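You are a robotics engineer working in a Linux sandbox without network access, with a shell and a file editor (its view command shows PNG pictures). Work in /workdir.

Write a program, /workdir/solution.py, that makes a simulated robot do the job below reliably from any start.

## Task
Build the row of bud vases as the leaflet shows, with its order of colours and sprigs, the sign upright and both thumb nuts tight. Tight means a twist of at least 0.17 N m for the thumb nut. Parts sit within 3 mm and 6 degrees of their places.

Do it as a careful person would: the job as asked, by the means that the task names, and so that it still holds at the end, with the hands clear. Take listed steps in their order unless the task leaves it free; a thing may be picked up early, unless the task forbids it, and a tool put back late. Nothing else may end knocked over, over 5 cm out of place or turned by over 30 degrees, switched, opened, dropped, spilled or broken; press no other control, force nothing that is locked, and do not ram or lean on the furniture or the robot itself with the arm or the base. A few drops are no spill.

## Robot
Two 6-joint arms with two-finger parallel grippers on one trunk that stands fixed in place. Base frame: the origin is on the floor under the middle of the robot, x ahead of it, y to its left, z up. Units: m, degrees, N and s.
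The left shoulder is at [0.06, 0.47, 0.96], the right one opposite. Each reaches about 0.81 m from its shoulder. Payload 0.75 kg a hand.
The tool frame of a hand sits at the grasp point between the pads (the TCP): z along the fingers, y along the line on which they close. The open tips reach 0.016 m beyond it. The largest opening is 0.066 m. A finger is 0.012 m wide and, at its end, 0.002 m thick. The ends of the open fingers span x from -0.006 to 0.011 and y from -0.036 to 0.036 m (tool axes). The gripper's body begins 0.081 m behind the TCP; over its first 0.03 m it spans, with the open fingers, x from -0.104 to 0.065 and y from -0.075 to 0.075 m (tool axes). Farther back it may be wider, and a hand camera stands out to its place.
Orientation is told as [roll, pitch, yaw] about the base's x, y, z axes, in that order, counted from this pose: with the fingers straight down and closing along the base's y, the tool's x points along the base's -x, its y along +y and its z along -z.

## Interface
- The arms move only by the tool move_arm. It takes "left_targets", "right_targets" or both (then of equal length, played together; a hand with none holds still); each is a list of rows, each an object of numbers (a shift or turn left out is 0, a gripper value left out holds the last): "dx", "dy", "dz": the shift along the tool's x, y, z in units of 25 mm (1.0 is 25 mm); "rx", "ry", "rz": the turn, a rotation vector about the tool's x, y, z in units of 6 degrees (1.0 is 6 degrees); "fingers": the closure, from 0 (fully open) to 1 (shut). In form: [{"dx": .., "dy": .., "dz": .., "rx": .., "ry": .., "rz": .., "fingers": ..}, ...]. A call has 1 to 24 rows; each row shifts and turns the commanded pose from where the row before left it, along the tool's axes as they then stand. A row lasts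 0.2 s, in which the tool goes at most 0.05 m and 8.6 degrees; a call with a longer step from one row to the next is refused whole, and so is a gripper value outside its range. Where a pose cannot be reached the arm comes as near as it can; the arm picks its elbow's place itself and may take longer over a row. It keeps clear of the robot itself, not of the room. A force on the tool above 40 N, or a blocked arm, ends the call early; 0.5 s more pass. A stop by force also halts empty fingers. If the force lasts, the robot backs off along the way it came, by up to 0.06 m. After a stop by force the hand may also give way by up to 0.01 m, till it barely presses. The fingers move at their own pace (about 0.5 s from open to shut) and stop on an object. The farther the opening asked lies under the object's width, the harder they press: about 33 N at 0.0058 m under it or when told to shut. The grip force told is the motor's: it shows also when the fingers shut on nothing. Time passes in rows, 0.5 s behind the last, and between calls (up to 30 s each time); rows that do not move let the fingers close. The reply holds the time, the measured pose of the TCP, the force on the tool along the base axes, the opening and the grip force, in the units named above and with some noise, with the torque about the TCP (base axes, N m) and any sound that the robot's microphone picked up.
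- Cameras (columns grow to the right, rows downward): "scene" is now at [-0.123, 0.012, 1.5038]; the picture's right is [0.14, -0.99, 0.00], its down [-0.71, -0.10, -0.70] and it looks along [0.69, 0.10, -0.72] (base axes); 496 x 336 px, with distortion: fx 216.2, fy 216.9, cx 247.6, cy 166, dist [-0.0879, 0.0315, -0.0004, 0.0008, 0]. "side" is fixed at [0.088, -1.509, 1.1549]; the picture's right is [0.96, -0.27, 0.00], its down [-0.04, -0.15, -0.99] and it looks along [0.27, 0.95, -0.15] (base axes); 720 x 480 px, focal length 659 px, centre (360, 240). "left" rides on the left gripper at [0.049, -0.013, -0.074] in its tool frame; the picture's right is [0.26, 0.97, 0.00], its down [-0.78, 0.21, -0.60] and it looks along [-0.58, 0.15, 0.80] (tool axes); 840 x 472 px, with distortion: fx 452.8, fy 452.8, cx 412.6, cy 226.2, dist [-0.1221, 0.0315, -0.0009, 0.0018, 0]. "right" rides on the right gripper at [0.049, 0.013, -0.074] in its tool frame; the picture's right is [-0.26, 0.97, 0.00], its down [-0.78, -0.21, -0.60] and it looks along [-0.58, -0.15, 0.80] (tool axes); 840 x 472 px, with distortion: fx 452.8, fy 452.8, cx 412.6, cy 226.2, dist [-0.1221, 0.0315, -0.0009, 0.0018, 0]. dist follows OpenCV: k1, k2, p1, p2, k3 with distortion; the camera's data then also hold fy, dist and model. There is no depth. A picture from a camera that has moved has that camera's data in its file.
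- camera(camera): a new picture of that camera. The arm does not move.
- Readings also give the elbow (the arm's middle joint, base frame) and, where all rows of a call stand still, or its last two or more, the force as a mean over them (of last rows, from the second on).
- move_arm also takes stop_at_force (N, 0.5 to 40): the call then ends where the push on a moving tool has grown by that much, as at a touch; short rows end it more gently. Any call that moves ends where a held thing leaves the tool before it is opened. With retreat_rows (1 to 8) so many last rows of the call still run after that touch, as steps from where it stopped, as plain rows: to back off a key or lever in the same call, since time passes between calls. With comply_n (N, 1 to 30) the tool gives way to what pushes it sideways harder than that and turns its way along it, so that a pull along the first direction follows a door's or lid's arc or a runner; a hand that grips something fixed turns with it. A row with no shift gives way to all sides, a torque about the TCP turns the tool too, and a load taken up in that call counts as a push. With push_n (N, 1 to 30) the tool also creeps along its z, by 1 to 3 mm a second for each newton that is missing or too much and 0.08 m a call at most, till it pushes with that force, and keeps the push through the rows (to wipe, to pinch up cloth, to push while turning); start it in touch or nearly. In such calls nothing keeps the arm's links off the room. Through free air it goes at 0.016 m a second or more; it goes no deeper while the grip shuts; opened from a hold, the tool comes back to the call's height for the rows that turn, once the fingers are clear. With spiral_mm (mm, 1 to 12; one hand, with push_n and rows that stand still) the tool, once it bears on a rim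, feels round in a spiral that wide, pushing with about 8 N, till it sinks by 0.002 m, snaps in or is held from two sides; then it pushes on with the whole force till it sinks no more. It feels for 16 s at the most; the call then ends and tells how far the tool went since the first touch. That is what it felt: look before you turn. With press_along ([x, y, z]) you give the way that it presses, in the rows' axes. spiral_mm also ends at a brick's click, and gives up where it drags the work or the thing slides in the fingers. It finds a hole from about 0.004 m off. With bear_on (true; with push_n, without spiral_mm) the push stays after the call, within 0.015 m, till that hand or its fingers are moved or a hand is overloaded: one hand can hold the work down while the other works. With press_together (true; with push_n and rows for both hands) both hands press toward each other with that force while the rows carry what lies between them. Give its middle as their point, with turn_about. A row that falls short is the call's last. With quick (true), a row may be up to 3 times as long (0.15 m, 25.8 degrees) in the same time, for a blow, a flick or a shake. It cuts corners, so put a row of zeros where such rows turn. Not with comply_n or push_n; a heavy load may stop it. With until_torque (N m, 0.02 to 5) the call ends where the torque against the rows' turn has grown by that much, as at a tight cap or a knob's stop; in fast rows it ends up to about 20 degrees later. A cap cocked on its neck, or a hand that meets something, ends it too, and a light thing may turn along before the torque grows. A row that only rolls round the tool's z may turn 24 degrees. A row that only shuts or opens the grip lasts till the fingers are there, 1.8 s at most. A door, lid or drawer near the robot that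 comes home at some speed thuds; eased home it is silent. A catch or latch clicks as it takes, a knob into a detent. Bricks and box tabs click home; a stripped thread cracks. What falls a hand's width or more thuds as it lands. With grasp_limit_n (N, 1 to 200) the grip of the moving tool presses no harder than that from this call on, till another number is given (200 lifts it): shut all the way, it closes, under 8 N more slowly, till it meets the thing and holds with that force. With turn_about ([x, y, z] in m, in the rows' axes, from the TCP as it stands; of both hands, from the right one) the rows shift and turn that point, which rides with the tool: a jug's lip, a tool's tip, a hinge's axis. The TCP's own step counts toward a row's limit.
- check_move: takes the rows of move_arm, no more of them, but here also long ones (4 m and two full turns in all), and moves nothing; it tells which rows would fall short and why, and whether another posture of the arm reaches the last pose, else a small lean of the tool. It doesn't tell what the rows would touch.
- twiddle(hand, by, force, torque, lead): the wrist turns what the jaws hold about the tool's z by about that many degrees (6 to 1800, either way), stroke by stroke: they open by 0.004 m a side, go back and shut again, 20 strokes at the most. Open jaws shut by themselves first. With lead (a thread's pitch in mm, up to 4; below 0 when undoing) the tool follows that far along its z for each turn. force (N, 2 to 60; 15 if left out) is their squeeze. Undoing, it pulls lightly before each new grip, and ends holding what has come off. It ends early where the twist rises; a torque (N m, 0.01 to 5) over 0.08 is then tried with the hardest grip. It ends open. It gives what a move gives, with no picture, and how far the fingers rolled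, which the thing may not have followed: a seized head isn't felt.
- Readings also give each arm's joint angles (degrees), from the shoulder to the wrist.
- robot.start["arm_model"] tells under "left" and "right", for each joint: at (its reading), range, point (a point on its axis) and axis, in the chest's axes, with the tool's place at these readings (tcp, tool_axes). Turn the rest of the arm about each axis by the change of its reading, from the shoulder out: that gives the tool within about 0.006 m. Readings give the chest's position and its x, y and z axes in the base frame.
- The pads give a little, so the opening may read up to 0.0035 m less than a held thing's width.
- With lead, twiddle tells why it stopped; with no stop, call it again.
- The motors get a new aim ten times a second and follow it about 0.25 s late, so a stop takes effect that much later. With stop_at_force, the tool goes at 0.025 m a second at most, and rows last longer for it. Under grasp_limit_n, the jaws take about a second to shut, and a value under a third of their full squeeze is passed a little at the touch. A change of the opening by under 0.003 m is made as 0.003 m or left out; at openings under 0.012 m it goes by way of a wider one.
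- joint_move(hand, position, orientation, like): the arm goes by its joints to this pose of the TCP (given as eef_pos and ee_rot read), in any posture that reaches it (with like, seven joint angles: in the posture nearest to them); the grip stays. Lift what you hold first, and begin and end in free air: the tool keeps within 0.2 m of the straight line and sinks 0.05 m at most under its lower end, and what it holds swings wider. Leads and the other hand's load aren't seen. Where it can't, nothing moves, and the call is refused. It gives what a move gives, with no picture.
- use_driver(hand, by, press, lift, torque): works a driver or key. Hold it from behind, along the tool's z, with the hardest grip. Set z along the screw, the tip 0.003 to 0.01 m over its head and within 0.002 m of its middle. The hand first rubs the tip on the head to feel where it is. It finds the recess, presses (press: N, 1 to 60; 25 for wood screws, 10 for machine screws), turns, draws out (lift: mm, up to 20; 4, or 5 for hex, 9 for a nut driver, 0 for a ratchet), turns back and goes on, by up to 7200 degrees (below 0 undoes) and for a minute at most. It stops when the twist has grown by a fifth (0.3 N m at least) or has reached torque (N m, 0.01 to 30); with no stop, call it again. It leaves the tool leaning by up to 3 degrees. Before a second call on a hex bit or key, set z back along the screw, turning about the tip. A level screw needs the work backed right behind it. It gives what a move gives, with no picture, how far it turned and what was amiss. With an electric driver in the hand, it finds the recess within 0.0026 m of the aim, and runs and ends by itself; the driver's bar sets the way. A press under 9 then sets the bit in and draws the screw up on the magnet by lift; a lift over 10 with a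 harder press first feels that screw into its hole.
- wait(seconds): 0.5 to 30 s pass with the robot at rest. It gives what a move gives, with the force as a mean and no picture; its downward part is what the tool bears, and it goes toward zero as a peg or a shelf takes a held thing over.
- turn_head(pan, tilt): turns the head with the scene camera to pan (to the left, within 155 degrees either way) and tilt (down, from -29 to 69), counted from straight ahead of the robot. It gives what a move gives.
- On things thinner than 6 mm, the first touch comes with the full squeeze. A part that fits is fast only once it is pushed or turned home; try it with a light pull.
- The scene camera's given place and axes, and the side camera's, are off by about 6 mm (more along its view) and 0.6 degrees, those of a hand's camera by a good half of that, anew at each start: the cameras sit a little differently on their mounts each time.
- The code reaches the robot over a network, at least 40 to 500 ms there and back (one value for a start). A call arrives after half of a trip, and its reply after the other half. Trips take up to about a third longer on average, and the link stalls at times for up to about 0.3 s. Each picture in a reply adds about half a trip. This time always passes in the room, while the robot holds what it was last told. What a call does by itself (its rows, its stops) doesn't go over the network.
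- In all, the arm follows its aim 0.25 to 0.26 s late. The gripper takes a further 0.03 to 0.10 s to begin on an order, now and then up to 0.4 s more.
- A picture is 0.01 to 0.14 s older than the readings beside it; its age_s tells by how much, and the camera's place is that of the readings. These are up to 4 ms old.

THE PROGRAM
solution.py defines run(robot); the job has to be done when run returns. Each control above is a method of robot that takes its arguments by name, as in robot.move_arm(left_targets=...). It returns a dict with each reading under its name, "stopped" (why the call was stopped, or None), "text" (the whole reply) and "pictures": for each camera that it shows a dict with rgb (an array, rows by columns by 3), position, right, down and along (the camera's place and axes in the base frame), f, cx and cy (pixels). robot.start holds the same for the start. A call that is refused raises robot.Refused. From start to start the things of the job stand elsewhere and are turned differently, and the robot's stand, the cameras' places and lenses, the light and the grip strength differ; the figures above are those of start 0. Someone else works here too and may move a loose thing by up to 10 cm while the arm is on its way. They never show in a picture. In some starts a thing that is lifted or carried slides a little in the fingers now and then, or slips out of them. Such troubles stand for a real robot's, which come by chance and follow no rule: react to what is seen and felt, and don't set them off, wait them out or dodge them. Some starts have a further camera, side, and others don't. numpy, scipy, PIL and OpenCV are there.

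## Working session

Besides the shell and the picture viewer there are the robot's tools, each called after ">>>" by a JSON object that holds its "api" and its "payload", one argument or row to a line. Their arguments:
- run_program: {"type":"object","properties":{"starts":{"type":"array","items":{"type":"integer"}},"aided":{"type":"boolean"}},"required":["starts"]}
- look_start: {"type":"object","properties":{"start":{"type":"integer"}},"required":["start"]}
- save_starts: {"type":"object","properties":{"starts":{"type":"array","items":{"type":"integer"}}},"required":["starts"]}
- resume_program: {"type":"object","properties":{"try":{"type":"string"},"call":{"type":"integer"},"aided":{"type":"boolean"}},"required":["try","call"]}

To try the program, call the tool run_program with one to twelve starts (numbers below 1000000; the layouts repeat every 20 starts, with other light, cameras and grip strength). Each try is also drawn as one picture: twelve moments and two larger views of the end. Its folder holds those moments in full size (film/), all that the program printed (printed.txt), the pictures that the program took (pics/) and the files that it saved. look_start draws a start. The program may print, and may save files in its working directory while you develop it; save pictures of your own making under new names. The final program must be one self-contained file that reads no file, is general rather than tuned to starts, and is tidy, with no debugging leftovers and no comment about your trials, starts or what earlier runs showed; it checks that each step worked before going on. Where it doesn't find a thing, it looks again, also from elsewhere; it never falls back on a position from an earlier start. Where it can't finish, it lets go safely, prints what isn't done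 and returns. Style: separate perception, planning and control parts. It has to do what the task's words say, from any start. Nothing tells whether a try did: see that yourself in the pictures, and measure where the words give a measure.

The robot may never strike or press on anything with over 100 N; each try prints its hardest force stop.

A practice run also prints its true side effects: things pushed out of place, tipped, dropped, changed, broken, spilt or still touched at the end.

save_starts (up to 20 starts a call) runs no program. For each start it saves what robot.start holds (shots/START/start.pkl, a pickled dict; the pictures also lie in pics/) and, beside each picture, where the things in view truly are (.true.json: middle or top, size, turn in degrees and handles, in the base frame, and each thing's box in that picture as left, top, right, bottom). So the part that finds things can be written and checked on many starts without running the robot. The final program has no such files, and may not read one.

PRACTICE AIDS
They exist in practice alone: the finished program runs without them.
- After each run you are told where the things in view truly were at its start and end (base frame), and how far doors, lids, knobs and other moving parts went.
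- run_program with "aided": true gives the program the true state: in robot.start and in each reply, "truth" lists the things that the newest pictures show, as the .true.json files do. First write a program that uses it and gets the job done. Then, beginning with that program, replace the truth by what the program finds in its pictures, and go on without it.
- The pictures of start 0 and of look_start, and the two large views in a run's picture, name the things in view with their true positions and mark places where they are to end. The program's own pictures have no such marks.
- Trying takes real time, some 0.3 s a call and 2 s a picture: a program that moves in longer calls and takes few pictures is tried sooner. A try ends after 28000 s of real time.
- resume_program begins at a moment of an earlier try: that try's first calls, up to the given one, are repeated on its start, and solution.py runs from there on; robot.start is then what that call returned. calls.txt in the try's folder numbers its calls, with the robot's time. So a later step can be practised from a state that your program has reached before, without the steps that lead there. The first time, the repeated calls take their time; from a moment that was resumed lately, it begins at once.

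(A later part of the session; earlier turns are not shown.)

```bash
cd /workdir; cat src/g_view.py src/k_scout.py
```

```text
# =====================================================================================
# Perception: fitting the world model to a picture, and searching a picture for a part
# =====================================================================================

@dataclass
class EdgeSamples:
    points: np.ndarray
    pixels: np.ndarray
    normals: np.ndarray
    owners: np.ndarray
    edges: np.ndarray


@dataclass
class Evidence:
    """How much of a body's outline is in sight, and how well the picture agrees with it."""
    samples: int = 0
    edges: float = 0.0
    colour: float = 0.0

    @property
    def confirms(self):
        return self.samples >= 12 and self.edges > 0.6 - 0.6 * min(self.colour, 0.33)

    @property
    def convinces(self):
        return self.confirms and self.samples >= 25 and self.colour > 0.3

    @property
    def refutes(self):
        return self.samples >= 40 and self.edges < 0.25 and self.colour < 0.3


class View:
    """A picture together with the camera's place in the world model, while that stands still."""

    def __init__(self, world, camera, picture):
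        self.world, self.camera, self.picture = world, camera, picture
        self.evidence = {}

    def pixels(self, points):
        return self.picture.project(carry(inverse(self.camera.pose), points))

    def hidden(self, points, bodies, margin):
        eye, hidden = self.camera.position, np.zeros(len(points), bool)
        for body in bodies:
            into = inverse(body.pose)
            hidden |= body.shape.hides(carry(into, eye), carry(into, points), margin)
        return hidden

    def mask(self, bodies, margin=1.2 * MM, cell=4):
        """Takes what these bodies cover out of the picture's free area."""
        picture = self.picture
        rows, columns = np.arange(0, picture.height, cell), np.arange(0, picture.width, cell)
        far = carry(self.camera.pose, picture.rays(lattice(rows, columns)[:, ::-1] + cell / 2))
        covered = self.hidden(far, bodies, margin).reshape(len(rows), len(columns))
        picture.free[covered.repeat(cell, 0).repeat(cell, 1)[:picture.height, :picture.width]] = 0

    def balance_colours(self):
        tray = self.world.tray
        points = carry(tray.pose, lattice(around(0.16, 0.01), around(0.42, 0.01), (0,)))
        points = points[self.picture.shows(self.pixels(points))]
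        points = points[~self.hidden(points, self.world.things()[1:], 6 * MM)]
        if len(points) >= 20:
            self.picture.pine_tone = np.median(
                self.picture.tones[self.picture.cells(self.pixels(points))], axis=0)

    def fit_all(self):
        """Fits the well-known bodies together, which fixes the camera, then each of the others."""
        world, before = self.world, self.world.state()
        things = world.things()
        camera_doubt = length(world.doubt(self.camera, world.tray, self.camera.at(0, 0, 200)[:3, 3])[:3])
        vague = [body for body in things[1:] if world.own_doubt(body) > max(2 * MM, camera_doubt)]
        self.fit([body for body in things if not any(map(body.rides_on, vague))])
        if camera_doubt > 3 * MM and self.agreement() < 0.6:
            world.restore(before)
            self.evidence = {body: Evidence() for body in things}
            return
        self.balance_colours()
        for body in vague:
            self.fit([other for other in things
                      if other is body or (other.rides_on(body) and other not in vague)])
        for body, evidence in self.evidence.items():
            evidence.colour = self._colour_of(body)

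    def agreement(self, bodies=None, enough=200):
        """The share of the edges in sight that the picture bears out; low where there are few."""
        seen = [self.evidence.get(body, Evidence()) for body in bodies or self.world.things()]
        return sum(e.samples * e.edges for e in seen) / max(sum(e.samples for e in seen), enough)

    def fit(self, bodies, sweep=True):
        """Corrects the world model by the edges of those of the bodies that the picture bears out."""
        prior = self.world.state()
        starts = self._starts(bodies) if sweep else [np.zeros(len(prior[1]))]
        tries = [self._refine(bodies, prior, start, (7, 7, 3, 1)[len(starts) == 1:]) for start in starts]
        change, covariance, evidence = max(tries, key=lambda outcome: sum(
            found.samples * (found.edges - 0.2) for found in outcome[2].values()))
        borne_out = [body for body in bodies
                     if evidence[body].samples >= 12 and evidence[body].edges > 0.35]
        if any(evidence[body].samples for body in bodies if body not in borne_out):
            change, covariance, _ = self._refine(borne_out, prior, change, (1,))
        self.world.restore((prior[0], covariance), change)
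        for body in bodies:
            evidence[body].colour = self._colour_of(body)
        self.evidence.update(evidence)

    def refit(self, body, doubts, about=None, gain=0.04):
        """Lets a body shift by each of the doubts in turn, where its edges then agree better by gain."""
        before, riders = self.world.state(), self.world.riders(body)
        best = self.agreement(riders, 1), before, dict(self.evidence)
        for doubt in doubts:
            self.world.restore(before)
            self.world.unsettle(body, doubt, about)
            self.fit(riders)
            agreement = self.agreement(riders, 1)
            if agreement > best[0] + gain and (self.evidence[body].confirms or self.agreement(riders) > 0.6):
                best = agreement, self.world.state(), dict(self.evidence)
        self.world.restore(best[1])
        self.evidence = best[2]
        return self.evidence[body].confirms

    def search(self, body, parent, attitudes, places, doubt, candidates=4):
        """Looks for a body at every attitude and place, given in the axes of its carrier."""
        before, best = self.world.state(), None
        frame = np.eye(4) if parent is None else parent.pose
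        for found in self._likely_poses(body, frame, attitudes, places, candidates):
            about = pose(carry(found, body.shape.middle), frame[:3, :3])
            self.world.put(body, parent, inverse(frame) @ found, doubt, about)
            self.fit(self.world.riders(body), sweep=False)
            evidence = self.evidence[body]
            merit = evidence.edges + 0.5 * evidence.colour
            if evidence.convinces and (best is None or merit > best[0]):
                best = merit, self.world.state(), dict(self.evidence)
            self.world.restore(before)
        if best is None:
            self.evidence[body] = Evidence()
            return False
        self.world.restore(best[1])
        self.evidence = best[2]
        return True

    def _colour_of(self, body):
        others = [other for other in self.world.things() if not other.rides_on(body)]
        values = []
        for colour, points in body.shape.patches:
            points = carry(body.pose, points)
            points = points[self.picture.shows(self.pixels(points))]
            if len(points):
                points = points[~self.hidden(points, others, -MM)]
                values.extend(self.picture.likeness(self.pixels(points), colour))
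        return float(np.mean(values)) if len(values) >= 2 else 0.5

    def _edge_pixels(self, points, tangents):
        """Pixels and normals of edge points, and the pixels that a metre of edge takes up."""
        pixels = self.pixels(points)
        steps = (self.pixels(points + tangents * 1e-4) - pixels) * 1e4
        return pixels, unit(steps[..., ::-1] * (1, -1)), np.linalg.norm(steps, axis=-1)

    def _sample(self, bodies, gap):
        """Points on the bodies' visible edges, about gap pixels apart."""
        eye, rows = self.camera.position, [np.zeros((0, 9))]
        for owner, body in enumerate(bodies):
            frame = body.pose
            points, tangents, edges, spacing = body.shape.outline(carry(inverse(frame), eye))
            points = carry(frame, points)
            pixels, normals, scale = self._edge_pixels(points, tangents @ frame[:3, :3].T)
            marks = np.floor(np.cumsum(np.minimum(scale * spacing / gap, 1)))
            keep = (np.diff(marks, prepend=-1) > 0) & self.picture.shows(pixels)
            rows.append(np.c_[points, pixels, normals, edges * 0 + owner, edges + 100 * owner][keep])
        rows = np.vstack(rows)
        if len(rows):
            rows = rows[~self.hidden(rows[:, :3], {*self.world.things(), *bodies}, -0.6 * MM)]
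        return EdgeSamples(rows[:, :3], rows[:, 3:5], rows[:, 5:7], *rows[:, 7:].T.astype(int))

    def _rates(self, bodies, samples):
        """Pixels that each sample moves across its edge: for each state number, and for a metre."""
        slopes = np.stack([((self.pixels(samples.points + axis * 1e-5) - samples.pixels)
                            * samples.normals).sum(1) * 1e5 for axis in (X, Y, Z)], axis=1)
        by_twist = np.c_[slopes, np.cross(samples.points, slopes)]
        rates, camera = np.zeros((len(slopes), len(self.world.covariance))), self.camera.twists()
        for owner in np.unique(samples.owners):
            own = samples.owners == owner
            rates[own] = by_twist[own] @ (bodies[owner].twists() - camera)
        return rates, np.linalg.norm(slopes, axis=1)

    def _starts(self, bodies, count=5):
        """Promising changes of state, from a sweep along the three most doubtful ways."""
        covariance, samples = self.world.covariance, self._sample(bodies, 10)
        unchanged = np.zeros(len(covariance))
        if len(samples.points) < 5:
            return [unchanged]
        rates = self._rates(bodies, samples)[0]
        values, vectors = np.linalg.eigh(rates @ covariance @ rates.T)
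        values, vectors = np.maximum(values[-3:], 1e-12), vectors[:, -3:]
        sizes = np.sqrt(values / len(rates))
        if sizes[-1] < 3:
            return [unchanged]
        ways = covariance @ rates.T @ vectors / np.sqrt(values)
        twists = np.array([(body.twists() - self.camera.twists()) @ ways for body in bodies])
        twists = twists[samples.owners].transpose(2, 0, 1)
        shifts = twists[..., :3] + np.cross(twists[..., 3:], samples.points)
        steps = np.maximum(3 / sizes, 0.2)
        grid = lattice(*(around(3, step) for step in steps))
        scores = []
        for part in np.array_split(grid, len(grid) // 500 + 1):
            pixels = self.pixels(samples.points + np.tensordot(part, shifts, 1))
            nearness = self.picture.nearness(pixels, samples.normals, 3 if sizes[-1] < 15 else 5)
            scores.extend(np.where(self.picture.shows(pixels), nearness, 0.2).mean(1))
        scores, starts = np.array(scores) - 0.004 * (grid ** 2).sum(1), []
        while len(starts) < count and scores.max() > 0:
            best = grid[scores.argmax()]
            starts.append(ways @ best)
            scores[np.linalg.norm((grid - best) / steps, axis=1) < 2.1] = 0
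        return starts or [unchanged]

    def _refine(self, bodies, prior, change, widths):
        """An iterated Kalman update; each round matches edges within fewer pixels."""
        covariance = prior[1]
        for width in widths:
            self.world.restore(prior, change)
            samples = self._sample(bodies, 4)
            if len(samples.points) < 8:
                return 0 * change, covariance, {body: Evidence() for body in bodies}
            rates, scale = self._rates(bodies, samples)
            used = np.flatnonzero(np.abs(rates).max(0) * np.sqrt(np.abs(np.diag(covariance))) > 1e-6)
            rates, own = rates[:, used], covariance[np.ix_(used, used)]
            blur = np.hypot(0.7, 0.3 * MM * scale)
            slack = np.minimum(width, 1.5 * np.sqrt(np.abs((rates @ own * rates).sum(1))))
            reach = int(2.5 * np.hypot(blur, slack).max()) + 1
            offsets, clearness = self.picture.edges_across(samples.pixels, samples.normals, reach)
            offsets += (rates @ change[used])[:, None]
            shared = 1 + 0.18 * np.bincount(samples.edges)[samples.edges]  # one edge, one error
            for share in (1, 0.8, 0.6, 0.45):
                sigma = np.hypot(blur, share * slack)
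                misses = (offsets - (rates @ change[used])[:, None]) / sigma[:, None]
                matches = clearness * np.exp(-0.5 * misses ** 2)
                matches /= matches.sum(1, keepdims=True) + 0.1
                weighted = rates.T / (sigma ** 2 * shared)
                information = weighted * matches.sum(1) @ rates
                gain = np.linalg.solve(np.eye(len(used)) + own @ information, covariance[used]).T
                change = gain @ (weighted @ (matches * offsets).sum(1))
        covariance = covariance - gain @ information @ covariance[used]
        counts = np.bincount(samples.owners, minlength=len(bodies))
        totals = np.bincount(samples.owners, matches.sum(1), len(bodies))
        evidence = {body: Evidence(int(count), float(total / max(count, 1)))
                    for body, count, total in zip(bodies, counts, totals)}
        return change, (covariance + covariance.T) / 2, evidence

    def _likely_poses(self, body, frame, attitudes, places, count):
        """Poses ranked first by colour, then by edges, that do not cut into another body."""
        picture, places = self.picture, places @ frame[:3, :3].T
        attitudes = [frame @ attitude for attitude in attitudes]
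        colour = np.zeros((len(attitudes), len(places)))
        for k, attitude in enumerate(attitudes):
            values = []
            for name, points in body.shape.patches:
                pixels = self.pixels(places[:, None] + carry(attitude, points))
                values.append(np.where(picture.shows(pixels), picture.likeness(pixels, name), 0.25))
            colour[k] = np.hstack(values).mean(1)
        scores, tiles = np.zeros_like(colour), np.rint(places / 0.05) @ (1, 100, 0)
        for k, attitude in enumerate(attitudes):
            alike = colour[k] > max(0.3, 0.6 * colour.max())
            alike[alike] = self._vacant(body, attitude, places[alike])
            for tile in np.unique(tiles[alike]):
                chosen = alike & (tiles == tile)
                eye = carry(inverse(attitude), self.camera.position - places[chosen].mean(0))
                points, tangents = body.shape.outline(eye)[:2]
                stride = len(points) // 80 + 1
                pixels, normals, _ = self._edge_pixels(
                    places[chosen, None] + carry(attitude, points[::stride]),
                    tangents[::stride] @ attitude[:3, :3].T)
                nearness = np.where(picture.shows(pixels), picture.nearness(pixels, normals, 3), 0.3)
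                scores[k, chosen] = nearness.mean(1) + 0.5 * colour[k, chosen]
        poses = []
        while len(poses) < count and scores.max() > 0:
            k, place = np.unravel_index(scores.argmax(), scores.shape)
            poses.append(shifted(attitudes[k], places[place]))
            scores[max(k - 1, 0):k + 2, np.linalg.norm(places - places[place], axis=1) < 8 * MM] = 0
        return poses

    def _vacant(self, body, attitude, places):
        probes = carry(attitude, np.vstack([points for _, points in body.shape.patches]))
        points = (places[:, None] + probes).reshape(-1, 3)
        inside = np.zeros(len(points), bool)
        for other in self.world.things():
            if not other.rides_on(body):
                inside |= other.shape.gaps(carry(inverse(other.pose), points)) < -MM
        return inside.reshape(-1, len(probes)).mean(1) < 0.2


# =====================================================================================
# Skills: taking the cameras to where things can be seen
# =====================================================================================

class Scout:
    # Target on the tray in mm, distance in m, swing and tilt in degrees and opening in mm, for the
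    # left hand. The postures differ enough to tell the errors of the arm's joints apart.
    SURVEY = ((-10, 310, 0.38, 0, 0, 66), (-50, 310, 0.32, 35, 15, 66), (-30, 130, 0.30, -25, 0, 66),
              (-68, -20, 0.26, 10, 30, 45), (-68, 120, 0.22, 45, 10, 45))

    def __init__(self, link, world, planner, arms):
        self.link, self.world, self.planner, self.arms = link, world, planner, arms
        self.eyes = Eyes(link, world)

    def park(self, hand):
        rest = pose(hand.shoulder + (0.26, 0.04 * SIDES[hand.side], 0.06), FINGERS_DOWN)
        if length(rest[:3, 3] - hand.position) > 0.05:
            self.arms[hand].travel(rest, 0.04)

    def use(self, hand):
        """The arm of a hand, with the other one out of its way."""
        self.park(self.world.other(hand))
        return self.arms[hand]

    def survey(self):
        """Finds the tray and the parts on it, and calibrates both arms against them."""
        blank = self.world.state()
        for pan, shift in ((0, 0), (8, 35), (-8, -35), (15, 70)):
            view = self._find_tray(pan)
            if self.world.tray.located:
                self.eyes.find(view, self.world.base, upright=True)
                self.eyes.expect_in_racks()
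                if all(self._calibrate(hand, shift) for hand in self.arms):
                    return
            self.world.restore(blank)
        raise Setback("the pictures of the tray do not agree")

    def _find_tray(self, pan):
        for hand in self.arms:
            self.park(hand)
        self.link.call("turn_head", pan=pan, tilt=48)
        return self.eyes.find_tray()

    def _calibrate(self, hand, shift):
        world, arm, sign, agreements = self.world, self.use(hand), SIDES[hand.side], []
        for x, y, distance, swing, tilt, opening in self.SURVEY:
            target = world.tray.at(x, sign * (y - shift), 25)[:3, 3]
            arm.travel(self.planner.viewpoint(hand, target, distance, sign * swing, tilt), 0.04, opening * MM)
            view = self.eyes.look(hand, at_fingers=True)
            agreements.append(view.agreement())
            for part in (world.base, world.rail, *(world.vases if sign > 0 else world.nuts)):
                if agreements[-1] > 0.6 and (not part.located or view.evidence[part].refutes):
                    part.located = False
                    self.eyes.find(view, part, upright=True)
        log("agreements", np.round(agreements, 2))
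        return min(np.median(agreements[-3:]), agreements[-1]) > 0.6

    def view(self, hand, target, distance, swing=0, tilt=20):
        self.arms[hand].travel(self.planner.viewpoint(hand, target, distance, swing, tilt), 0.03,
                               None if self.world.held_by(hand) else FULL_OPENING)
        return self.eyes.track(hand)

    def nearest_hand(self, target):
        hand = min(self.arms, key=lambda hand: length(target - hand.shoulder)
                   + bool(self.world.held_by(hand)))
        self.use(hand)
        return hand

    def require(self, view, *parts):
        """Gives up as lost the named parts that a view does not confirm, and any that it refutes."""
        lost = [part for part in self.world.parts if part in view.evidence
                and not part.held and not view.evidence[part].confirms
                and (view.evidence[part].refutes or part in parts)]
        lost = [part for part in lost if not view.refit(part, rockings(part), pose(part.position))]
        if lost:
            log("LOST", [(part.name, view.evidence[part]) for part in lost])
            for part in lost:
                part.located = False
            raise Setback("not seen where expected: " + ", ".join(part.name for part in lost))

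    def find_lost(self):
        if self.world.lost() and not self._tray_in_place():
            self._find_tray(0)
            if not self._tray_in_place():
                raise Setback("the tray is not where it is thought to be")
        for part in self.world.lost():
            self.find(part)

    def _tray_in_place(self):
        ends = [self.world.tray.at(-20, y, 25)[:3, 3] for y in (-300, 300)]
        return max(self.view(self.nearest_hand(end), end, 0.38, 0, 0).agreement() for end in ends) > 0.55

    def find(self, part):
        """Looks for a part about where it was last, then all over the tray and the table before it."""
        tray, former = self.world.tray, (part.parent, part.local)
        spots = list(carry(tray.pose, lattice((-0.14, 0.05), around(0.36, 0.18), (0,))))
        if part.parent is not None:
            last = np.r_[part.middle[:2], tray.position[2]]
            spots = [last, last] + sorted(spots, key=lambda spot: length(spot - last))
        for spot, swing in zip(spots, itertools.cycle((0, 40, -30))):
            view = self.view(self.nearest_hand(spot), spot, 0.32, swing, 0)
            if spot is spots[0] and former[0] is not None:
                self.world.put(part, *former, rockings(part)[0], pose(part.position))
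                view.fit([part])
                if view.evidence[part].convinces and self.examine(part):
                    return
                part.located = False
            if self.eyes.find(view, part) and self.examine(part):
                return
            part.located = False
        raise Setback(f"the {part.name} is nowhere to be seen")

    def examine(self, part):
        """Looks at a part closely from three sides; tells whether it is really there."""
        evidence = []
        for swing in (-35, 35, 0):
            middle = part.middle
            self.world.unsettle(part, sliding(0.4, 0.4), pose(middle))
            view = self.view(self.nearest_hand(middle), middle, 0.17 + part.shape.size / 2, swing, 10)
            if view.evidence[part].edges < 0.65:
                view.refit(part, (sliding(3, 4), *rockings(part), spread(5, 8)), pose(middle), 0.12)
            evidence.append(view.evidence[part])
            if evidence[-1].refutes:
                break
        log("examined", part.name, d6(difference(part.pose, np.eye(4))), [(e.samples, round(e.edges, 2), round(e.colour, 2)) for e in evidence])
        return any(e.convinces for e in evidence) and all(e.confirms or e.samples < 25 for e in evidence)
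```

```bash
cd /workdir; cat src/i_plan.py
```

```text
# =====================================================================================
# Planning: viewpoints, grips and routes
# =====================================================================================

PAD = np.array([0.003, 0, 0.010])  # where the fingers bear, in the tool's axes
APPROACH = 0.05                    # the straight way of the fingers to a part
HOVER = 0.016                      # how far above a seat a part arrives
ANY_TURN = tuple(range(0, 360, 15))
FINE_TURNS = tuple(range(0, 360, 4))
QUARTER_TURNS = (0, 90, 180, 270)


def hand_axes(heading, tilt):
    """Fingers down, then swung forward by tilt, with forward lying along heading."""
    return rotation(Z * heading) @ rotation(-Y * tilt) @ FINGERS_DOWN


@dataclass(eq=False)
class Hold:
    tool: np.ndarray  # in the part's axes
    cost: float


def holds(spots, tilts, heading=0):
    """Every way to have the pads at one of the spots with one of the tilts; the first is the best."""
    result = []
    for spot, tilt in itertools.product(spots, tilts):
        tool = pose(np.array(spot) * MM, hand_axes(heading * DEG, tilt * DEG)) @ pose(-PAD)
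        off = length(np.subtract(spot, spots[0])) / 35
        result.append(Hold(tool, ((tilt - tilts[0]) / 30) ** 2 + off + off ** 2))
    return result


def makeshifts(heights, tilts):
    """Holds, tilted either way, that only serve to turn a part over or to draw it nearer."""
    spots = [(0, 0, height) for height in heights]
    return [Hold(hold.tool, 4) for hold in holds(spots, (*tilts, *np.negative(tilts)))]


def endwise(height):
    """Holds by both ends, for a short part that has rolled up against something."""
    return [Hold(pose(Z * height * MM, rotation(X * turn * DEG) @ FINGERS_DOWN) @ pose(-PAD), 6)
            for turn in (90, -90)]


@dataclass
class Handling:
    """How a kind of part is gripped, in millimetres, newtons and degrees, in its own axes."""
    width: float
    openings: tuple            # to come to it, and to leave it
    force: float
    play: float                # how far it may slide down and still be held well
    turns: tuple               # those about its upright axis that leave it as good as before
    holds: list
    makeshifts: list = ()
    feet: tuple = ((0, 0, 0),)
    shut: float = 0            # the opening asked for, which spares a thin part the full squeeze

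    @property
    def slim(self):
        """The camera of the hand that holds such a part cannot tell how it lies."""
        return self.width < 10


HANDLING = {
    "post": Handling(18, (36, 36), 30, 11, QUARTER_TURNS, holds([(0, 0, 66)], (15, 0, 30, 45, 60)),
                     makeshifts((62, 40), (50, 65, 90))),
    "vase": Handling(17.6, (34, 34), 20, 8, ANY_TURN, holds([(0, 0, 82)], (25, 15, 35, 45, 55, 65)),
                     makeshifts((80,), (45, 65, 90, 125))),
    "sign": Handling(5, (26, 12), 35, 6, (0, 180), holds([(0, 0, 27)], (8, 0, 15, 22, 30), 90),
                     feet=((0, 33, 0), (0, -33, 0))),
    "rail": Handling(38, (54, 54), 60, 4, (0, 180),
                     holds([(0, y, 8) for y in (-54, -70, -86, 0)], (35, 20, 30, 40, 45, 50), 90),
                     feet=((0, 177, 0), (0, -177, 0))),
    "nut": Handling(24, (36, 36), 60, 4, ANY_TURN, holds([(-2, 0, 9.5)], (0,)),
                    makeshifts((12,), (25, 40, 50)) + makeshifts((8,), (90,))
                    + makeshifts((4,), (130, 140, 165)) + endwise(9)),
    "sprig": Handling(4, (14, 14), 8, 25, FINE_TURNS,
                      holds([(0, 0, 108), (0, 0, 114)], (60, 52, 45, 68, 76)),
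                      makeshifts((60, 90, 115), (50, 90, 125)), shut=1.8),
}


class Seat:
    """A place for a part: it enters depth above that, leaning by lean, and is pressed with force.
    A seat that binds does not give a part up again once that has touched it."""

    def __init__(self, carrier, local, depth=0.0, force=0, slack=2.2, lean=0, binds=False):
        self.carrier, self.local, self.force, self.binds = carrier, local, force, binds
        self.depth, self.slack, self.lean = depth * MM, slack * MM, lean * DEG

    @property
    def pose(self):
        return self.carrier.pose @ self.local

    @property
    def entry(self):
        return self.pose @ pose(axes=rotation(Y * self.lean))

    def misses(self, part):
        """How far the part's feet lie above their places, and how far beside them."""
        feet = np.array(HANDLING[part.kind].feet) * MM
        offsets = carry(inverse(self.carrier.pose) @ part.pose, feet)[:, None] - carry(self.local, feet)
        return offsets[..., 2].max(), np.linalg.norm(offsets[..., :2], axis=2).min(1).max()

    def holds(self, part):
        if not part.known:
            return False
        height, aside = self.misses(part)
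        own, turns = inverse(self.pose) @ part.pose, np.array(HANDLING[part.kind].turns) * DEG
        askew = np.abs(wrap(yaw_of(own) - turns)).min() if len(turns) <= 4 else 0
        lean = 20 * DEG if self.slack > 5 * MM else 6 * DEG + abs(self.lean) * part.held
        return max(abs(height), aside) < self.slack + 0.8 * MM and max(askew, tilt_of(own)) < lean


@dataclass
class Move:
    """How a hand takes a part to a seat."""
    hand: Hand
    tool: np.ndarray  # in the part's axes
    seat: Seat
    turn: np.ndarray  # of the part against the seat's axes
    opening: float = 0.0
    cost: float = 0.0


def seats_by_leaflet(world):
    def at(*place):
        return pose(np.array(place) * MM)

    base, seats = world.base, {}
    post_foot, vase_foot = BASE_HEIGHT - SOCKET_DEPTH, BASE_HEIGHT - SEAT_DEPTH
    for post, nut, y in zip(world.posts, world.nuts, SOCKET_YS):
        seats[post] = Seat(base, at(ROW_X, y, post_foot), SOCKET_DEPTH, 8)
        seats[nut] = Seat(post, at(0, 0, POST_SHOULDER + RAIL_HEIGHT), NUT_TRAVEL)
    for vase, y in zip(world.vases, SEAT_YS):
        seats[vase] = Seat(base, at(ROW_X, y, vase_foot), SEAT_DEPTH, 4)
    for sprig, k in zip(world.sprigs, itertools.chain(*SPRIG_SEATS.values())):
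        seats[sprig] = Seat(world.vases[k], at(0, 0, VASE_FLOOR), VASE_HEIGHT - VASE_FLOOR, slack=16)
    # The sign goes in leaning forward, which keeps the knuckles off the vases behind it.
    seats[world.sign] = Seat(base, at(SLOT_X, 0, BASE_HEIGHT - SLOT_DEPTH), SLOT_DEPTH, 5, lean=-4)
    shoulders = post_foot + POST_SHOULDER
    seats[world.rail] = Seat(base, at(ROW_X, 0, shoulders), vase_foot + VASE_HEIGHT - shoulders, 5)
    return seats


def backed(tool, distance):
    return tool @ pose(-Z * distance)


@cache
def gripper_points(opening):
    """Points over the gripper's outside, in the tool's axes."""
    points = []
    for sign in (1, -1):
        sections = finger_sections(sign) * MM + Y * sign * opening / 2
        sections = np.concatenate([sections, (sections + np.roll(sections, 1, axis=1)) / 2], axis=1)
        points += [*np.linspace(sections[0], sections[1], 9), *np.linspace(*sections[2:], 3)]
    for low, high in GRIPPER_BLOCKS:
        block = lattice(*(np.linspace(a, b, (b - a) // 22 + 2) for a, b in zip(low, high)))
        points.append(block[((block == low) | (block == high)).any(1)] * MM)
    return np.vstack(points)


class Planner:
    WRIST_REACH = 0.598
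    STOPOVER_COST = 3

    def __init__(self, world):
        self.world = world

    @staticmethod
    def strain(hand, tool):
        """Zero for an easy posture, growing toward the arm's limits, infinite beyond them."""
        readings = (hand.angles_for(tool) - hand.errors[:6]) / DEG
        _, shoulder, elbow, forearm, pitch, roll = np.abs(readings)
        if shoulder > 69 or not 32 < elbow < 150 or forearm > 115 or not 14 < pitch < 120 or roll > 155:
            return np.inf
        return (max(0, shoulder / 2.5 - 26) ** 2 + max(0, 3 - elbow / 20) ** 2
                + max(0, 2.3 - pitch / 15) ** 2 + (forearm / 148) ** 2 + (roll / 148) ** 2)

    def obstacles(self, *ignored):
        """A part that is lost counts where it was last."""
        world = self.world
        bodies = (world.surroundings, world.clutter, world.platform, world.tray,
                  *world.racks.values(), *world.parts)
        return [body for body in bodies
                if (body.located or body.parent) and not any(map(body.rides_on, ignored))]

    @staticmethod
    def clearance(tools, points, obstacles, enough):
        """The least gap, up to enough, between points that ride on the tool and the obstacles."""
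        points = np.vstack([carry(tool, points) for tool in tools])
        for body in obstacles:
            local, corners = carry(inverse(body.pose), points), body.shape.corners
            near = ((local > corners.min(0) - enough) & (local < corners.max(0) + enough)).all(1)
            if near.any():
                enough = min(enough, body.shape.gaps(local[near]).min())
            if enough < -2 * MM:
                break
        return enough

    def room(self, hand, tools, enough):
        """The clearance of a hand, with what it holds, from the things and the other hand."""
        held, points = self.world.held_by(hand), gripper_points(hand.opening)
        if held:
            points = np.vstack([points, carry(held.local, held.shape.surface())])
        obstacles = self.obstacles(hand) + self.world.other(hand).solids
        return self.clearance(tools, points, obstacles, enough)

    def viewpoint(self, hand, target, distance, swing=0, tilt=20):
        """A reachable, clear pose that shows target beside the fingers, as near as can be to the
        one asked for; swing, from the arm's own line, and tilt are in degrees."""
        outward = target - hand.shoulder
        line = np.arctan2(outward[1], outward[0])
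        sight = unit((-0.45, 0.12 * SIDES[hand.side], 0.9))
        changes = lattice(np.arange(0, 0.3, 0.02), around(60, 15), around(45, 15))
        for farther, swung, tilted in changes[np.argsort(np.abs(changes) @ (500, 1, 1))]:
            axes = hand_axes(line + (swing + swung) * DEG, (tilt + tilted) * DEG)
            tool = pose(target - axes @ (hand.camera.local[:3, 3] + (distance + farther) * sight), axes)
            if self.strain(hand, tool) < 3 and self.room(hand, [tool], 0.03) > 0.025:
                return tool
        return None

    def next_move(self, part, origin, goal):
        """The first move on the best way to a goal, with as few stopovers on the table as will do."""
        handling, reach, ahead = HANDLING[part.kind], cache(partial(self._reach, part)), {goal: 0.0}

        def best_from(start, opening=handling.openings[0], cramped=False):
            moves = []
            for seat, hand in itertools.product(ahead, self.world.hands.values()):
                for hold in [*handling.holds, *(() if seat is goal else handling.makeshifts)]:
                    placing, turn = reach(seat, hand, hold, handling.openings[seat is goal])
                    if placing < np.inf:
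                        taking, taken = reach(start, hand, hold, opening, cramped)
                        if taking < np.inf:
                            moves.append(Move(hand, taken @ hold.tool, seat, turn @ taken.T, opening * MM,
                                              taking + hold.cost + placing + ahead[seat]))
            return min(moves, key=lambda move: move.cost, default=None)

        standing, lying = self._stopovers(part)
        for stops in ([], standing, standing + lying, standing + lying, lying):
            onward = {stop: best_from(stop) for stop in stops}
            ahead.update({stop: move.cost + self.STOPOVER_COST for stop, move in onward.items() if move})
            if move := best_from(origin):
                return move
        return (best_from(origin, (handling.openings[0] + handling.width) / 2 + 2, True)
                or best_from(origin, handling.width + 3, True))

    def set_down(self, part, seats):
        """The move to the first of the seats, or else a stopover, that suits a part as it is held."""
        hold = Hold(inverse(part.local), 0)
        for seat in itertools.chain(seats, *self._stopovers(part)):
            cost, turn = self._reach(part, seat, part.parent, hold, HANDLING[part.kind].openings[1])
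            if cost < np.inf:
                return Move(part.parent, hold.tool, seat, turn)
        return None

    def _reach(self, part, seat, hand, hold, opening, cramped=False):
        """The cost of a hold at a seat, with its ways in and out, and the part's best turn for it.
        In a cramped place the fingers may brush past things."""
        lift, options = seat.depth + HOVER, []
        for angle in HANDLING[part.kind].turns:
            turn = level_pose(0, 0, 0, angle * DEG)
            tool = seat.entry @ turn @ hold.tool
            if tool[2, 2] < -0.1 and abs(tool[2, 1]) < (0.72 if cramped else 0.3):
                strain = max(self.strain(hand, shifted(tool, Z * up)) for up in (0, lift))
                strain += 0.3 * self.strain(hand, backed(tool, APPROACH)) + (tool[2, 1] / 0.25) ** 2
                options.append((strain, tool, turn))
        others = self.obstacles(part, *[self.world.clutter] * cramped)
        best, points = (np.inf, None), gripper_points(opening * MM)
        for strain, tool, turn in sorted(options, key=lambda option: option[0]):
            if strain >= best[0]:
                break
            way = [backed(tool, APPROACH * share) for share in (0, 0.2, 0.5, 1)]
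            way += [shifted(way[-1], Z * up) for up in (0.015, 0.04)]
            way += [shifted(tool, Z * lift * share) for share in (0.2, 0.5, 1)]
            gap = self.clearance(way, points, others, 0.012)
            cost = strain + 3 * (1 - gap / 0.012) ** 2
            if gap > (-MM if cramped else MM) and cost < best[0]:
                best = cost, turn
        return best

    def _stopovers(self, part):
        """Free seats on the table before the tray: those to stand a part on, and those to lay it on."""
        points, others, stops = part.shape.surface(), self.obstacles(part), ([], [])
        for pitch, height, _ in RESTS[part.kind]:
            for turn in range(0, 360, 30) if pitch % 180 else (0,):
                attitude = resting(part, pitch, height, turn)
                x = -192 * MM - carry(attitude, points)[:, 0].max()
                for y in (-20, -250, 210) if pitch else (-20, 20, -60, 70, -110, -250, 210):
                    local = shifted(attitude, (x, y * MM, -TRAY_HEIGHT * MM))
                    stop = Seat(self.world.tray, local, slack=8)
                    if self.clearance([stop.pose], points, others[1:], 0.03) > 0.02:
                        stops[pitch > 0].append(stop)
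        return stops

    def origin(self, part):
        """The seat that a part is in now."""
        depth = (self.rise(part) - HOVER) / MM
        return Seat(part.parent, part.local, depth, 2, 3) if depth else Seat(part.parent, part.local, slack=8)

    def rise(self, part):
        """How far a part has to be lifted to come free of a rack or seat."""
        points, others = part.shape.surface(), self.obstacles(part)
        caught = [up + 4 * MM for up in np.arange(0, 0.1, 4 * MM)
                  if self.clearance([shifted(part.pose, Z * up)], points, others, MM) < -2 * MM]
        return HOVER + max(caught, default=0)

    def straight(self, hand, start, goal, step):
        """Joint angles along a straight line, at most step apart, drawn in where it is too far."""
        gap, path = difference(goal, start), []
        count = int(max(length(gap[:3]), length(gap[3:]) * 0.3) / step) + 1
        for k in range(count):
            tool = blend(start, goal, (k + 1) / count)
            wrist = backed(tool, Chain.LINKS[4:, 2].sum())[:3, 3] - hand.parent.position
            excess = length(wrist[:2]) - np.sqrt(max(self.WRIST_REACH ** 2 - wrist[2] ** 2, 0.01))
            path.append(hand.angles_for(shifted(tool, -unit(wrist * (1, 1, 0)) * max(excess, 0))))
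        return path

    def route(self, hand, goal, margin):
        """Joint angles up, across and down to a tool pose, as low as the things between allow."""
        start, best = hand.pose, (0, None)
        for height in [0, *(max(start[2, 3], goal[2, 3]) + np.arange(0, 0.22, 0.015))]:
            first, last = (shifted(end, Z * max(0, height - end[2, 3])) for end in (start, goal))
            up = self.straight(hand, start, first, 0.015)
            down = self.straight(hand, last, last, 1) + self.straight(hand, last, goal, 0.015)
            count = int(np.abs((down[0] - up[-1]) * (0.7, 0.7, 0.5, 0.3, 0.3, 0.3)).max() / 0.02) + 3
            across = np.linspace(up[-1], down[0], count)[1:-1]
            gap = self.room(hand, [hand.tool_at(angles) for angles in across], margin)
            if gap > best[0] + MM:
                best = gap, [*up, *across, down[0], *down]
            if gap >= margin:
                break
        return best[1]
```

```bash
cd /workdir; cat src/j_control.py src/l_handler.py
```

```text
# =====================================================================================
# Control: the link to the robot, and moves of its soft arms
# =====================================================================================

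class Setback(Exception):
    """A step did not work out; the text says what was seen or felt."""


class Link:
    """Passes calls to the robot and keeps the world model's hands in step with the replies."""

    def __init__(self, robot, world):
        self.robot, self.world, self.readings = robot, world, {}
        self._take(robot.start)
        self.mounts = {}
        for side in SIDES:
            picture = Picture(self.robot.camera(camera=side)["pictures"][side])
            self.mounts[side] = inverse(self.told_pose(side)) @ picture.told_pose

    def call(self, name, **arguments):
        try:
            return self._take(getattr(self.robot, name)(**arguments))
        except self.robot.Refused as refusal:
            raise Setback(f"{name} was refused: {refusal}") from refusal

    def picture(self, camera):
        picture = Picture(self.robot.camera(camera=camera)["pictures"][camera])
        if camera in SIDES:
            hand = self.world.hands[camera]
            hand.read(picture.told_pose @ inverse(self.mounts[camera]), hand.opening)
        else:
            self.world.head.local = picture.told_pose
        return picture

    def told_pose(self, side):
        turn = Rotation.from_euler("xyz", self.readings[f"{side}_ee_rot"], degrees=True)
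        return pose(self.readings[f"{side}_eef_pos"], turn.as_matrix() @ FINGERS_DOWN)

    def _take(self, reply):
        self.readings.update({key: value for key, value in reply.items() if key != "pictures"})
        for side, hand in self.world.hands.items():
            hand.read(self.told_pose(side), self.readings[f"{side}_grip_width"])
        return reply


class Lead:
    """How far each joint must be aimed past its goal against sag and friction, learnt as it moves."""

    # Degrees for each joint: fixed, for a N m of load, for the way it moves, and for both together.
    USUAL = np.array([[0, 0, 0.28, 0], [0, -0.13, 0.2, 0.06], [0, -0.14, 0.38, 0],
                      [0, -0.3, 0.12, 0], [0, -0.5, 0.12, 0], [0, 0, 0.28, 0]])
    DOUBT = np.array([[0.05, 0, 0.06, 0], [0.15, 0.02, 0.1, 0.01], [0.15, 0.03, 0.1, 0.01],
                      [0.05, 0.2, 0.05, 0.1], [0.05, 0.2, 0.05, 0.1], [0.1, 0, 0.1, 0]])

    def __init__(self):
        self.weights = self.USUAL.copy()
        self.covariances = np.array([np.diag(row ** 2) for row in self.DOUBT])

    def predict(self, loads, senses):
        return (self.weights * self._terms(loads, senses)).sum(1) * DEG

    def learn(self, loads, senses, misses, noise):
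        self.loosen(0.03)
        for k in np.flatnonzero(senses):
            terms = self._terms(loads, senses)[k]
            share = self.covariances[k] @ terms
            gain = share / (terms @ share + noise ** 2)
            self.weights[k] += gain * np.clip(misses[k] / DEG, -0.8, 0.8)
            self.covariances[k] -= np.outer(gain, share)

    def loosen(self, degrees):
        self.covariances[:, 0, 0] += degrees ** 2

    @staticmethod
    def _terms(loads, senses):
        return np.c_[np.ones(6), loads, senses, senses * np.abs(loads)]


class Arm:
    STIFFNESS = np.array([43, 265, 227, 78, 60, 10.4])  # N m for a radian
    ROW_UNITS = spread(25, 6)
    ROW_GRAIN = spread(0.1, 0.1)
    ROW_KEYS = ("dx", "dy", "dz", "rx", "ry", "rz")
    ROWS_A_CALL = 24

    def __init__(self, link, planner, hand):
        self.link, self.planner, self.hand, self.side = link, planner, hand, hand.side
        self.aim = link.told_pose(self.side)
        self.aim_known = False
        self.lead = Lead()

    @property
    def angles(self):
        return self.hand.chain.angles

    @property
    def squeeze(self):
        return self.link.readings[f"{self.side}_grasp_force"]

    @property
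    def twist(self):
        """The torque with which the wrist turns forward, its own friction included."""
        return -float(self.link.readings[f"{self.side}_wrist_torque"] @ self.hand.pose[:3, 2])

    def travel(self, goal, margin=0.02, opening=None):
        if not self.aim_known:
            self.take_aim()
        path = None if goal is None else self.planner.route(self.hand, goal, margin)
        if path is None:
            raise Setback(f"the {self.side} hand has no clear way")
        self.follow(path, opening)
        if length(goal[:3, 3] - self.hand.position) > 0.025:
            raise Setback(f"the {self.side} hand did not get where it was sent")

    def slide(self, goal, step=0.01, **options):
        self.follow(self.planner.straight(self.hand, self.hand.pose, goal, step), **options)

    def settle(self, goal, tolerance, points=(PAD,), tries=6):
        """Nudges the hand till points given in its axes are within tolerance of their places."""
        far_misses = 0
        for _ in range(tries):
            misses = carry(goal, points) - carry(self.hand.pose, points)
            if np.linalg.norm(misses * (1, 1, 0.6), axis=1).max() < tolerance:
                return
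            self.slide(goal)
            far_misses = far_misses + 1 if length(goal[:3, 3] - self.hand.position) > 4 * MM else 0
            if far_misses == 3:
                raise Setback(f"something holds the {self.side} hand up")

    def follow(self, path, opening=None, push=None):
        """Drives through true joint angles; push, a force on the work, marks a move in touch."""
        aims, last, senses = [], self.angles, np.zeros(6)
        for angles in path:
            steps = angles - last
            moved = np.abs(steps) > 0.04 * DEG
            senses, last = np.where(moved, np.sign(steps), senses), np.where(moved, angles, last)
            aims.append(self._aim_for(angles, senses, push))
        self._send(aims + aims[-1:], opening, len(aims) // 2)
        if push is None:
            noise = 0.13 + 0.05 * np.abs(steps).max() / DEG
            self.lead.learn(self.hand.loads, senses, path[-1] - self.angles, noise)

    def roll(self, angle, pace, torque=None):
        """Turns the wrist alone, by at most pace a row; tells whether the torque ended the turn."""
        options = {} if torque is None else {"until_torque": torque}
        count = int(abs(angle) / pace) + 1
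        step = round(angle / count / DEG, 1) * DEG
        rows = [{"rz": step / self.ROW_UNITS[5]}] * count
        self.aim = self.aim @ level_pose(0, 0, 0, step * count)
        return self._play(rows, **options)

    def press(self, force):
        self.slide(shifted(self.hand.pose, -Z * 0.5 * MM), push=-Z * force)

    def set_fingers(self, opening, force=None):
        """First aims so that the hand stays where it is and presses on nothing."""
        options = {} if force is None else {"grasp_limit_n": force}
        self._send([self._aim_for(self.angles)] * (4 if force is None else 7), opening, 2, **options)

    def take_aim(self):
        """Rows count on from the robot's own aim, which only a move to a named pose tells."""
        aim = self._aim_for(self.angles)
        turn = Rotation.from_matrix(aim[:3, :3] @ FINGERS_DOWN).as_euler("xyz", degrees=True)
        self.link.call("joint_move", hand=self.side, position=aim[:3, 3].tolist(),
                       orientation=turn.tolist(), like=self.link.readings[f"{self.side}_joint angles"])
        self.aim, self.aim_known = aim, True

    def _aim_for(self, angles, senses=np.zeros(6), push=None):
        chain = Chain(angles)
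        loads = Chain(angles - self.hand.errors[:6]).loads()
        lead = self.lead.predict(loads, senses)
        if push is not None:
            lead += push @ chain.jacobian(carry(chain.tool, PAD))[:3] / self.STIFFNESS
        return shifted(Chain(angles - self.hand.misreading(loads) + lead).tool, self.hand.shoulder)

    def _send(self, aims, opening=None, opening_row=0, **options):
        rows = []
        for aim in aims:
            start, gap = self.aim, difference(aim, self.aim)
            count = int(max(length(gap[:3]) / 0.048, length(gap[3:]) / (8.2 * DEG))) + 1
            for k in range(count):
                step = difference(inverse(self.aim) @ blend(start, aim, (k + 1) / count), np.eye(4))
                step = np.rint(step / self.ROW_GRAIN) * self.ROW_GRAIN
                rows.append(dict(zip(self.ROW_KEYS, (step / self.ROW_UNITS).round(7).tolist())))
                self.aim = self.aim @ displaced(np.eye(4), step)
        if opening is not None:
            rows[opening_row]["fingers"] = float(np.clip(1 - opening / FULL_OPENING, 0, 1))
        for first in range(0, len(rows), self.ROWS_A_CALL):
            self._play(rows[first:first + self.ROWS_A_CALL], **options)

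    def _play(self, rows, **options):
        """Tells whether the torque asked for ended the rows; any other stop is a setback."""
        stopped = self.link.call("move_arm", **{f"{self.side}_targets": rows}, **options)["stopped"]
        if stopped:
            self.aim, self.aim_known = self._aim_for(self.angles), False
            if "torque grew" not in stopped:
                raise Setback(stopped.split(";")[0])
        return bool(stopped)


# =====================================================================================
# Skills: picking parts up and setting them in their seats
# =====================================================================================

class Handler:
    def __init__(self, scout):
        self.scout, self.world = scout, scout.world
        self.planner, self.eyes = scout.planner, scout.eyes
        self.move, self.origin = None, None

    @property
    def arm(self):
        return self.scout.arms[self.move.hand]

    def place(self, part, seat):
        if part.held or not seat.holds(part):
            self.bring(part, seat)
            self.release(part)

    def bring(self, part, seat):
        """Takes a part into a seat, by way of the table where no one grip will do, and holds on."""
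        if not part.held:
            self.put_back()
        for _ in range(6):
            if not part.held:
                self._fetch(part, seat)
            self._insert(part)
            if self.move.seat is seat:
                return
            self.release(part)
        raise Setback(f"the {part.name} cannot be taken to its place")

    def release(self, part):
        """Lets go, draws the hand back and sees that the part stays."""
        arm, seat = self.arm, self.move.seat
        self.let_go(part)
        arm.slide(backed(arm.hand.pose, APPROACH))
        if part.kind == "sprig":
            self.world.unsettle(part, spread((2, 2, 0), (5, 5, 0)), part.at(0, 0, 60))
        view = self.eyes.track(arm.hand)
        seen = view.refit(part, (sliding(3, 3), spread(2, 2), spread(6, 5)), pose(part.position), 0.08)
        log("   released", d6(difference(part.pose, seat.pose @ self.move.turn)), ev(view, part))
        if HANDLING[part.kind].slim or not (seen and seat.holds(part)):
            view = self._second_view()
            self.scout.require(view, *([] if seen and view.evidence[part].samples < 25 else [part]))
            log("   second", d6(difference(part.pose, seat.pose @ self.move.turn)), ev(view, part))
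        if seat.depth and not seat.holds(part):
            part.located = False
            raise Setback(f"the {part.name} did not stay in its place")

    def let_go(self, part):
        seat, home = self.move.seat, self.move.seat.local @ self.move.turn
        self.arm.set_fingers(HANDLING[part.kind].openings[1] * MM)
        if not seat.depth:
            home[:2, 3] = carry(inverse(seat.carrier.pose), part.position)[:2]
        doubt = spread((0.8, 0.8, 0.3), (0.5, 0.5 + abs(seat.lean) / DEG / 2, 1))
        self.world.put(part, seat.carrier, home, doubt)

    def recover(self):
        """After a setback: notes what has left the fingers, and raises the hands clear."""
        for hand, arm in self.scout.arms.items():
            part = self.world.held_by(hand)
            if part and not self._feels(part):
                self._lose(part)
            elif part and self.move.seat.binds and max(self.move.seat.misses(part)) < 3.5 * MM:
                self.let_go(part)
            part = self.world.held_by(hand)
            if not part and hand.opening < 0.01:
                arm.set_fingers(0.012)
            if self.planner.room(hand, [hand.pose], 0.01) < 0.01:
                arm.slide(shifted(hand.pose, Z * self.planner.rise(part)) if part
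                          else backed(hand.pose, APPROACH))

    def put_back(self):
        """Empties the hands."""
        for part in filter(None, map(self.world.held_by, self.scout.arms)):
            self._replan(part, self.origin)
            try:
                self._insert(part)
            except Setback:
                if not self._feels(part) or self.move.seat.misses(part)[1] > 0.01:
                    raise
                self._lower(part, 0)
            self.release(part)

    def wiggle(self, part, aside, radius, force):
        tool = self._above(part, self.move.seat.misses(part)[0] - MM, aside)
        path, reach = [], np.abs(HANDLING[part.kind].feet).max() * MM
        for angle in np.linspace(0, 4 * np.pi, 13)[1:]:
            turn = 0.7 * np.sin(1.5 * angle) / reach if reach else 0
            step = np.array([np.cos(angle), np.sin(angle), 0, 0, 0, turn]) * np.sin(angle / 4)
            path.append(self.arm.hand.angles_for(displaced(tool, step * radius)))
        self.arm.follow(path, push=-Z * force)

    def _fetch(self, part, seat):
        try:
            # From where the hand takes the sign, its camera sees only the sign's edge.
            if part is self.world.sign and not self.scout.examine(part):
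                raise Setback("the sign is not where it was")
            self.origin = self.planner.origin(part)
            move = self.planner.next_move(part, self.origin, seat)
            if move is None:
                raise Setback(f"there is no way to grip the {part.name}")
            self.move = move
            log(part.name, move.hand.side, "tilt", round(180 - tilt_of(move.tool) / DEG), mm(carry(move.tool, PAD)), mm(part.position), "" if move.seat is seat else "via table")
            self._close_in(part)
            self._grasp(part)
        except Setback:
            part.located = False
            raise
        self._lift(part)

    def _close_in(self, part):
        arm, expected = self.scout.use(self.move.hand), part.local @ self.move.tool
        arm.travel(backed(part.pose @ self.move.tool, APPROACH),
                   opening=max(HANDLING[part.kind].openings[0], 40) * MM)
        view = self.eyes.track(arm.hand)
        if part is self.world.sign:
            self.scout.require(view)
            return
        if view.evidence[part].edges < 0.6:
            view.refit(part, rockings(part), pose(part.position), 0.15)
        self.scout.require(view, part)
        if length(difference(part.local @ self.move.tool, expected)[:3]) > 6 * MM:
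            log("   MOVED", d6(difference(part.local @ self.move.tool, expected)))
            raise Setback(f"the {part.name} is not quite where it was")

    def _grasp(self, part):
        arm, tool, handling = self.arm, self.move.tool, HANDLING[part.kind]
        if self.move.opening < 0.033:
            arm.set_fingers(self.move.opening)
            arm.slide(backed(part.pose @ tool, 0.015))
        arm.slide(part.pose @ tool)
        self.scout.require(self.eyes.look(arm.hand))
        arm.settle(part.pose @ tool, 0.9 * MM)
        arm.set_fingers(handling.shut * MM, handling.force)
        if not self._feels(part):
            log("   opening", arm.hand.opening)
            arm.set_fingers(max(self.move.opening, arm.hand.opening + 0.008))
            raise Setback(f"the fingers did not close on the {part.name}")

    def _lift(self, part):
        hand = self.move.hand
        self.world.put(part, hand, inverse(hand.pose) @ part.pose, spread(0.7, (0.7, 1, 1.5)),
                       hand.pose @ pose(PAD))
        self._check_hold(part)
        upward = part.pose[:3, 2] if tilt_of(part.pose) < 10 * DEG else Z
        self.arm.slide(shifted(hand.pose, (self.origin.depth + HOVER) * upward), 0.006)
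        self._check_hold(part)
        self._allow_for_slip(part)

    def _feels(self, part):
        handling, opening = HANDLING[part.kind], self.move.hand.opening / MM
        blocked = opening > handling.shut + 0.7 or self.arm.squeeze > 2
        return blocked and max(handling.shut, handling.width - 8) < opening < handling.width + 2.5

    def _lose(self, part):
        """A part that has slipped out is first looked for in the seat that it was over, if any."""
        tray = self.world.tray
        place = tray, inverse(tray.pose) @ part.pose
        for seat, turn in ((self.origin, np.eye(4)), (self.move.seat, self.move.turn)):
            if seat.misses(part)[1] < 8 * MM:
                place = seat.carrier, seat.local @ turn
        self.world.put(part, *place, np.zeros(6))
        part.located = False

    def _check_hold(self, part, second_view=None):
        """Sees how a part lies in the fingers now."""
        hand = part.parent
        if not self._feels(part):
            raise Setback(f"the {part.name} has left the fingers")
        pad = hand.pose @ pose(PAD)
        self.world.unsettle(part, spread(0.2, 0.2), pad)
        view = second_view or self.eyes.track(hand)
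        if second_view or not HANDLING[part.kind].slim:
            view.refit(part, (spread((2, 0.3, 2), (1, 3, 1)), spread((6, 0.5, 6), (2, 10, 2))), pad)
        log("   hold", hand.opening, d6(difference(part.local @ self.move.tool @ pose(PAD), pose(PAD))), ev(view, part, self.move.seat.carrier))
        return view

    def _allow_for_slip(self, part):
        """Plans anew for a part that has slid or swung in the fingers; tells whether it had to."""
        slip = difference(inverse(part.local) @ pose(PAD), self.move.tool @ pose(PAD))
        swung = length(slip[3:]) > 8 * DEG
        if slip[2] > HANDLING[part.kind].play * MM or (swung and self.move.seat.binds):
            return self._replan(part, self.origin)
        return swung and self._replan(part, self.move.seat, self.origin)

    def _replan(self, part, *seats):
        move = self.planner.set_down(part, seats)
        log("REPLAN", move and (move.seat is self.move.seat, move.seat is self.origin))
        self.move = move or self.move
        return move is not None

    def _second_view(self, swing=0):
        """The seat's mouth as the other hand sees it."""
        mouth = self.move.seat.pose[:3, 3] + Z * (self.move.seat.depth + 0.01)
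        return self.scout.view(self.world.other(self.move.hand), mouth, 0.24, swing, 25)

    def _check_aim(self, part):
        """Makes sure of both the held part and its seat, if need be with the other hand's camera."""
        carrier, view = self.move.seat.carrier, self._check_hold(part)
        seat_seen = view.evidence[carrier].confirms or carrier not in self.world.parts
        part_seen = view.evidence[part].confirms and not HANDLING[part.kind].slim
        if not (seat_seen and part_seen):
            self.world.unsettle(part, spread((0.7, 0.3, 0.7), (0.7, 1.8, 0.7)),
                                part.parent.pose @ pose(PAD))
            views = (self._check_hold(part, self._second_view(swing)) for swing in (0, 30, -30))
            view = next((view for view in views if part_seen or view.evidence[part].confirms), None)
            if view is None:
                self._replan(part, *({self.origin} - {self.move.seat}))
                raise Setback(f"the {part.name} is not seen in the fingers")
        self.scout.require(view, *([] if seat_seen else [carrier]))

    def _hover(self, part):
        for _ in range(3):
            self.scout.use(self.move.hand).travel(self._above(part, self.move.seat.depth + HOVER))
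            self._check_aim(part)
            if not self._allow_for_slip(part):
                return
        raise Setback(f"the {part.name} keeps shifting in the fingers")

    def _insert(self, part):
        arm, feet = self.arm, np.array(HANDLING[part.kind].feet) * MM
        self._hover(part)
        for attempt in range(8):
            seat = self.move.seat
            aside = rotation(Z * attempt * 2.4) @ X * 0.5 * MM * np.sqrt(max(attempt - 1, 0))
            arm.settle(self._above(part, seat.depth + 3 * MM, aside), min(seat.slack / 2.7, 2 * MM),
                       carry(part.local, feet))
            if self._lower(part, aside) and seat.force:
                arm.press(seat.force)
            self.world.unsettle(self.world.base, sliding(0.5, 0.2))
            self._check_hold(part, self._second_view() if part is self.world.sign else None)
            log("   in", mm(seat.misses(part)))
            if seat.binds or (seat.holds(part) and seat.misses(part)[0] < seat.slack):
                return
            arm.slide(self._above(part, seat.depth + 6 * MM), 5 * MM, push=np.zeros(3))
            self._check_aim(part)
            if self._allow_for_slip(part):
                self._hover(part)
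        self._replan(part, self.origin)
        raise Setback(f"the {part.name} did not enter its place")

    def _above(self, part, height, aside=0):
        """The tool pose that has a held part so far above its place."""
        return shifted(self.move.seat.entry @ self.move.turn, Z * height + aside) @ inverse(part.local)

    def _lower(self, part, aside):
        """Goes down in short strides, and wiggles where the part catches; tells if it got home."""
        seat, stalls = self.move.seat, 0
        while (height := seat.misses(part)[0]) > 1.8 * MM and stalls < 2:
            log("   at", mm(seat.misses(part)))
            clear = 12 * MM < height < seat.depth - 12 * MM
            stride = min(0.03, height - 7 * MM) if clear else 5.5 * MM
            goal = max(height - stride, -MM)
            self.arm.slide(self._above(part, goal, aside), stride / 2.5, push=np.zeros(3))
            if seat.misses(part)[0] > max(goal + 2 * MM + stride / 10, 1.8 * MM):
                log("   wiggle", mm(seat.misses(part)))
                self.wiggle(part, aside, (1.3 + 0.7 * stalls) * MM, min(2 + stalls, seat.force))
            stalls = stalls + 1 if seat.misses(part)[0] > height - MM else 0
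        return stalls < 2
```

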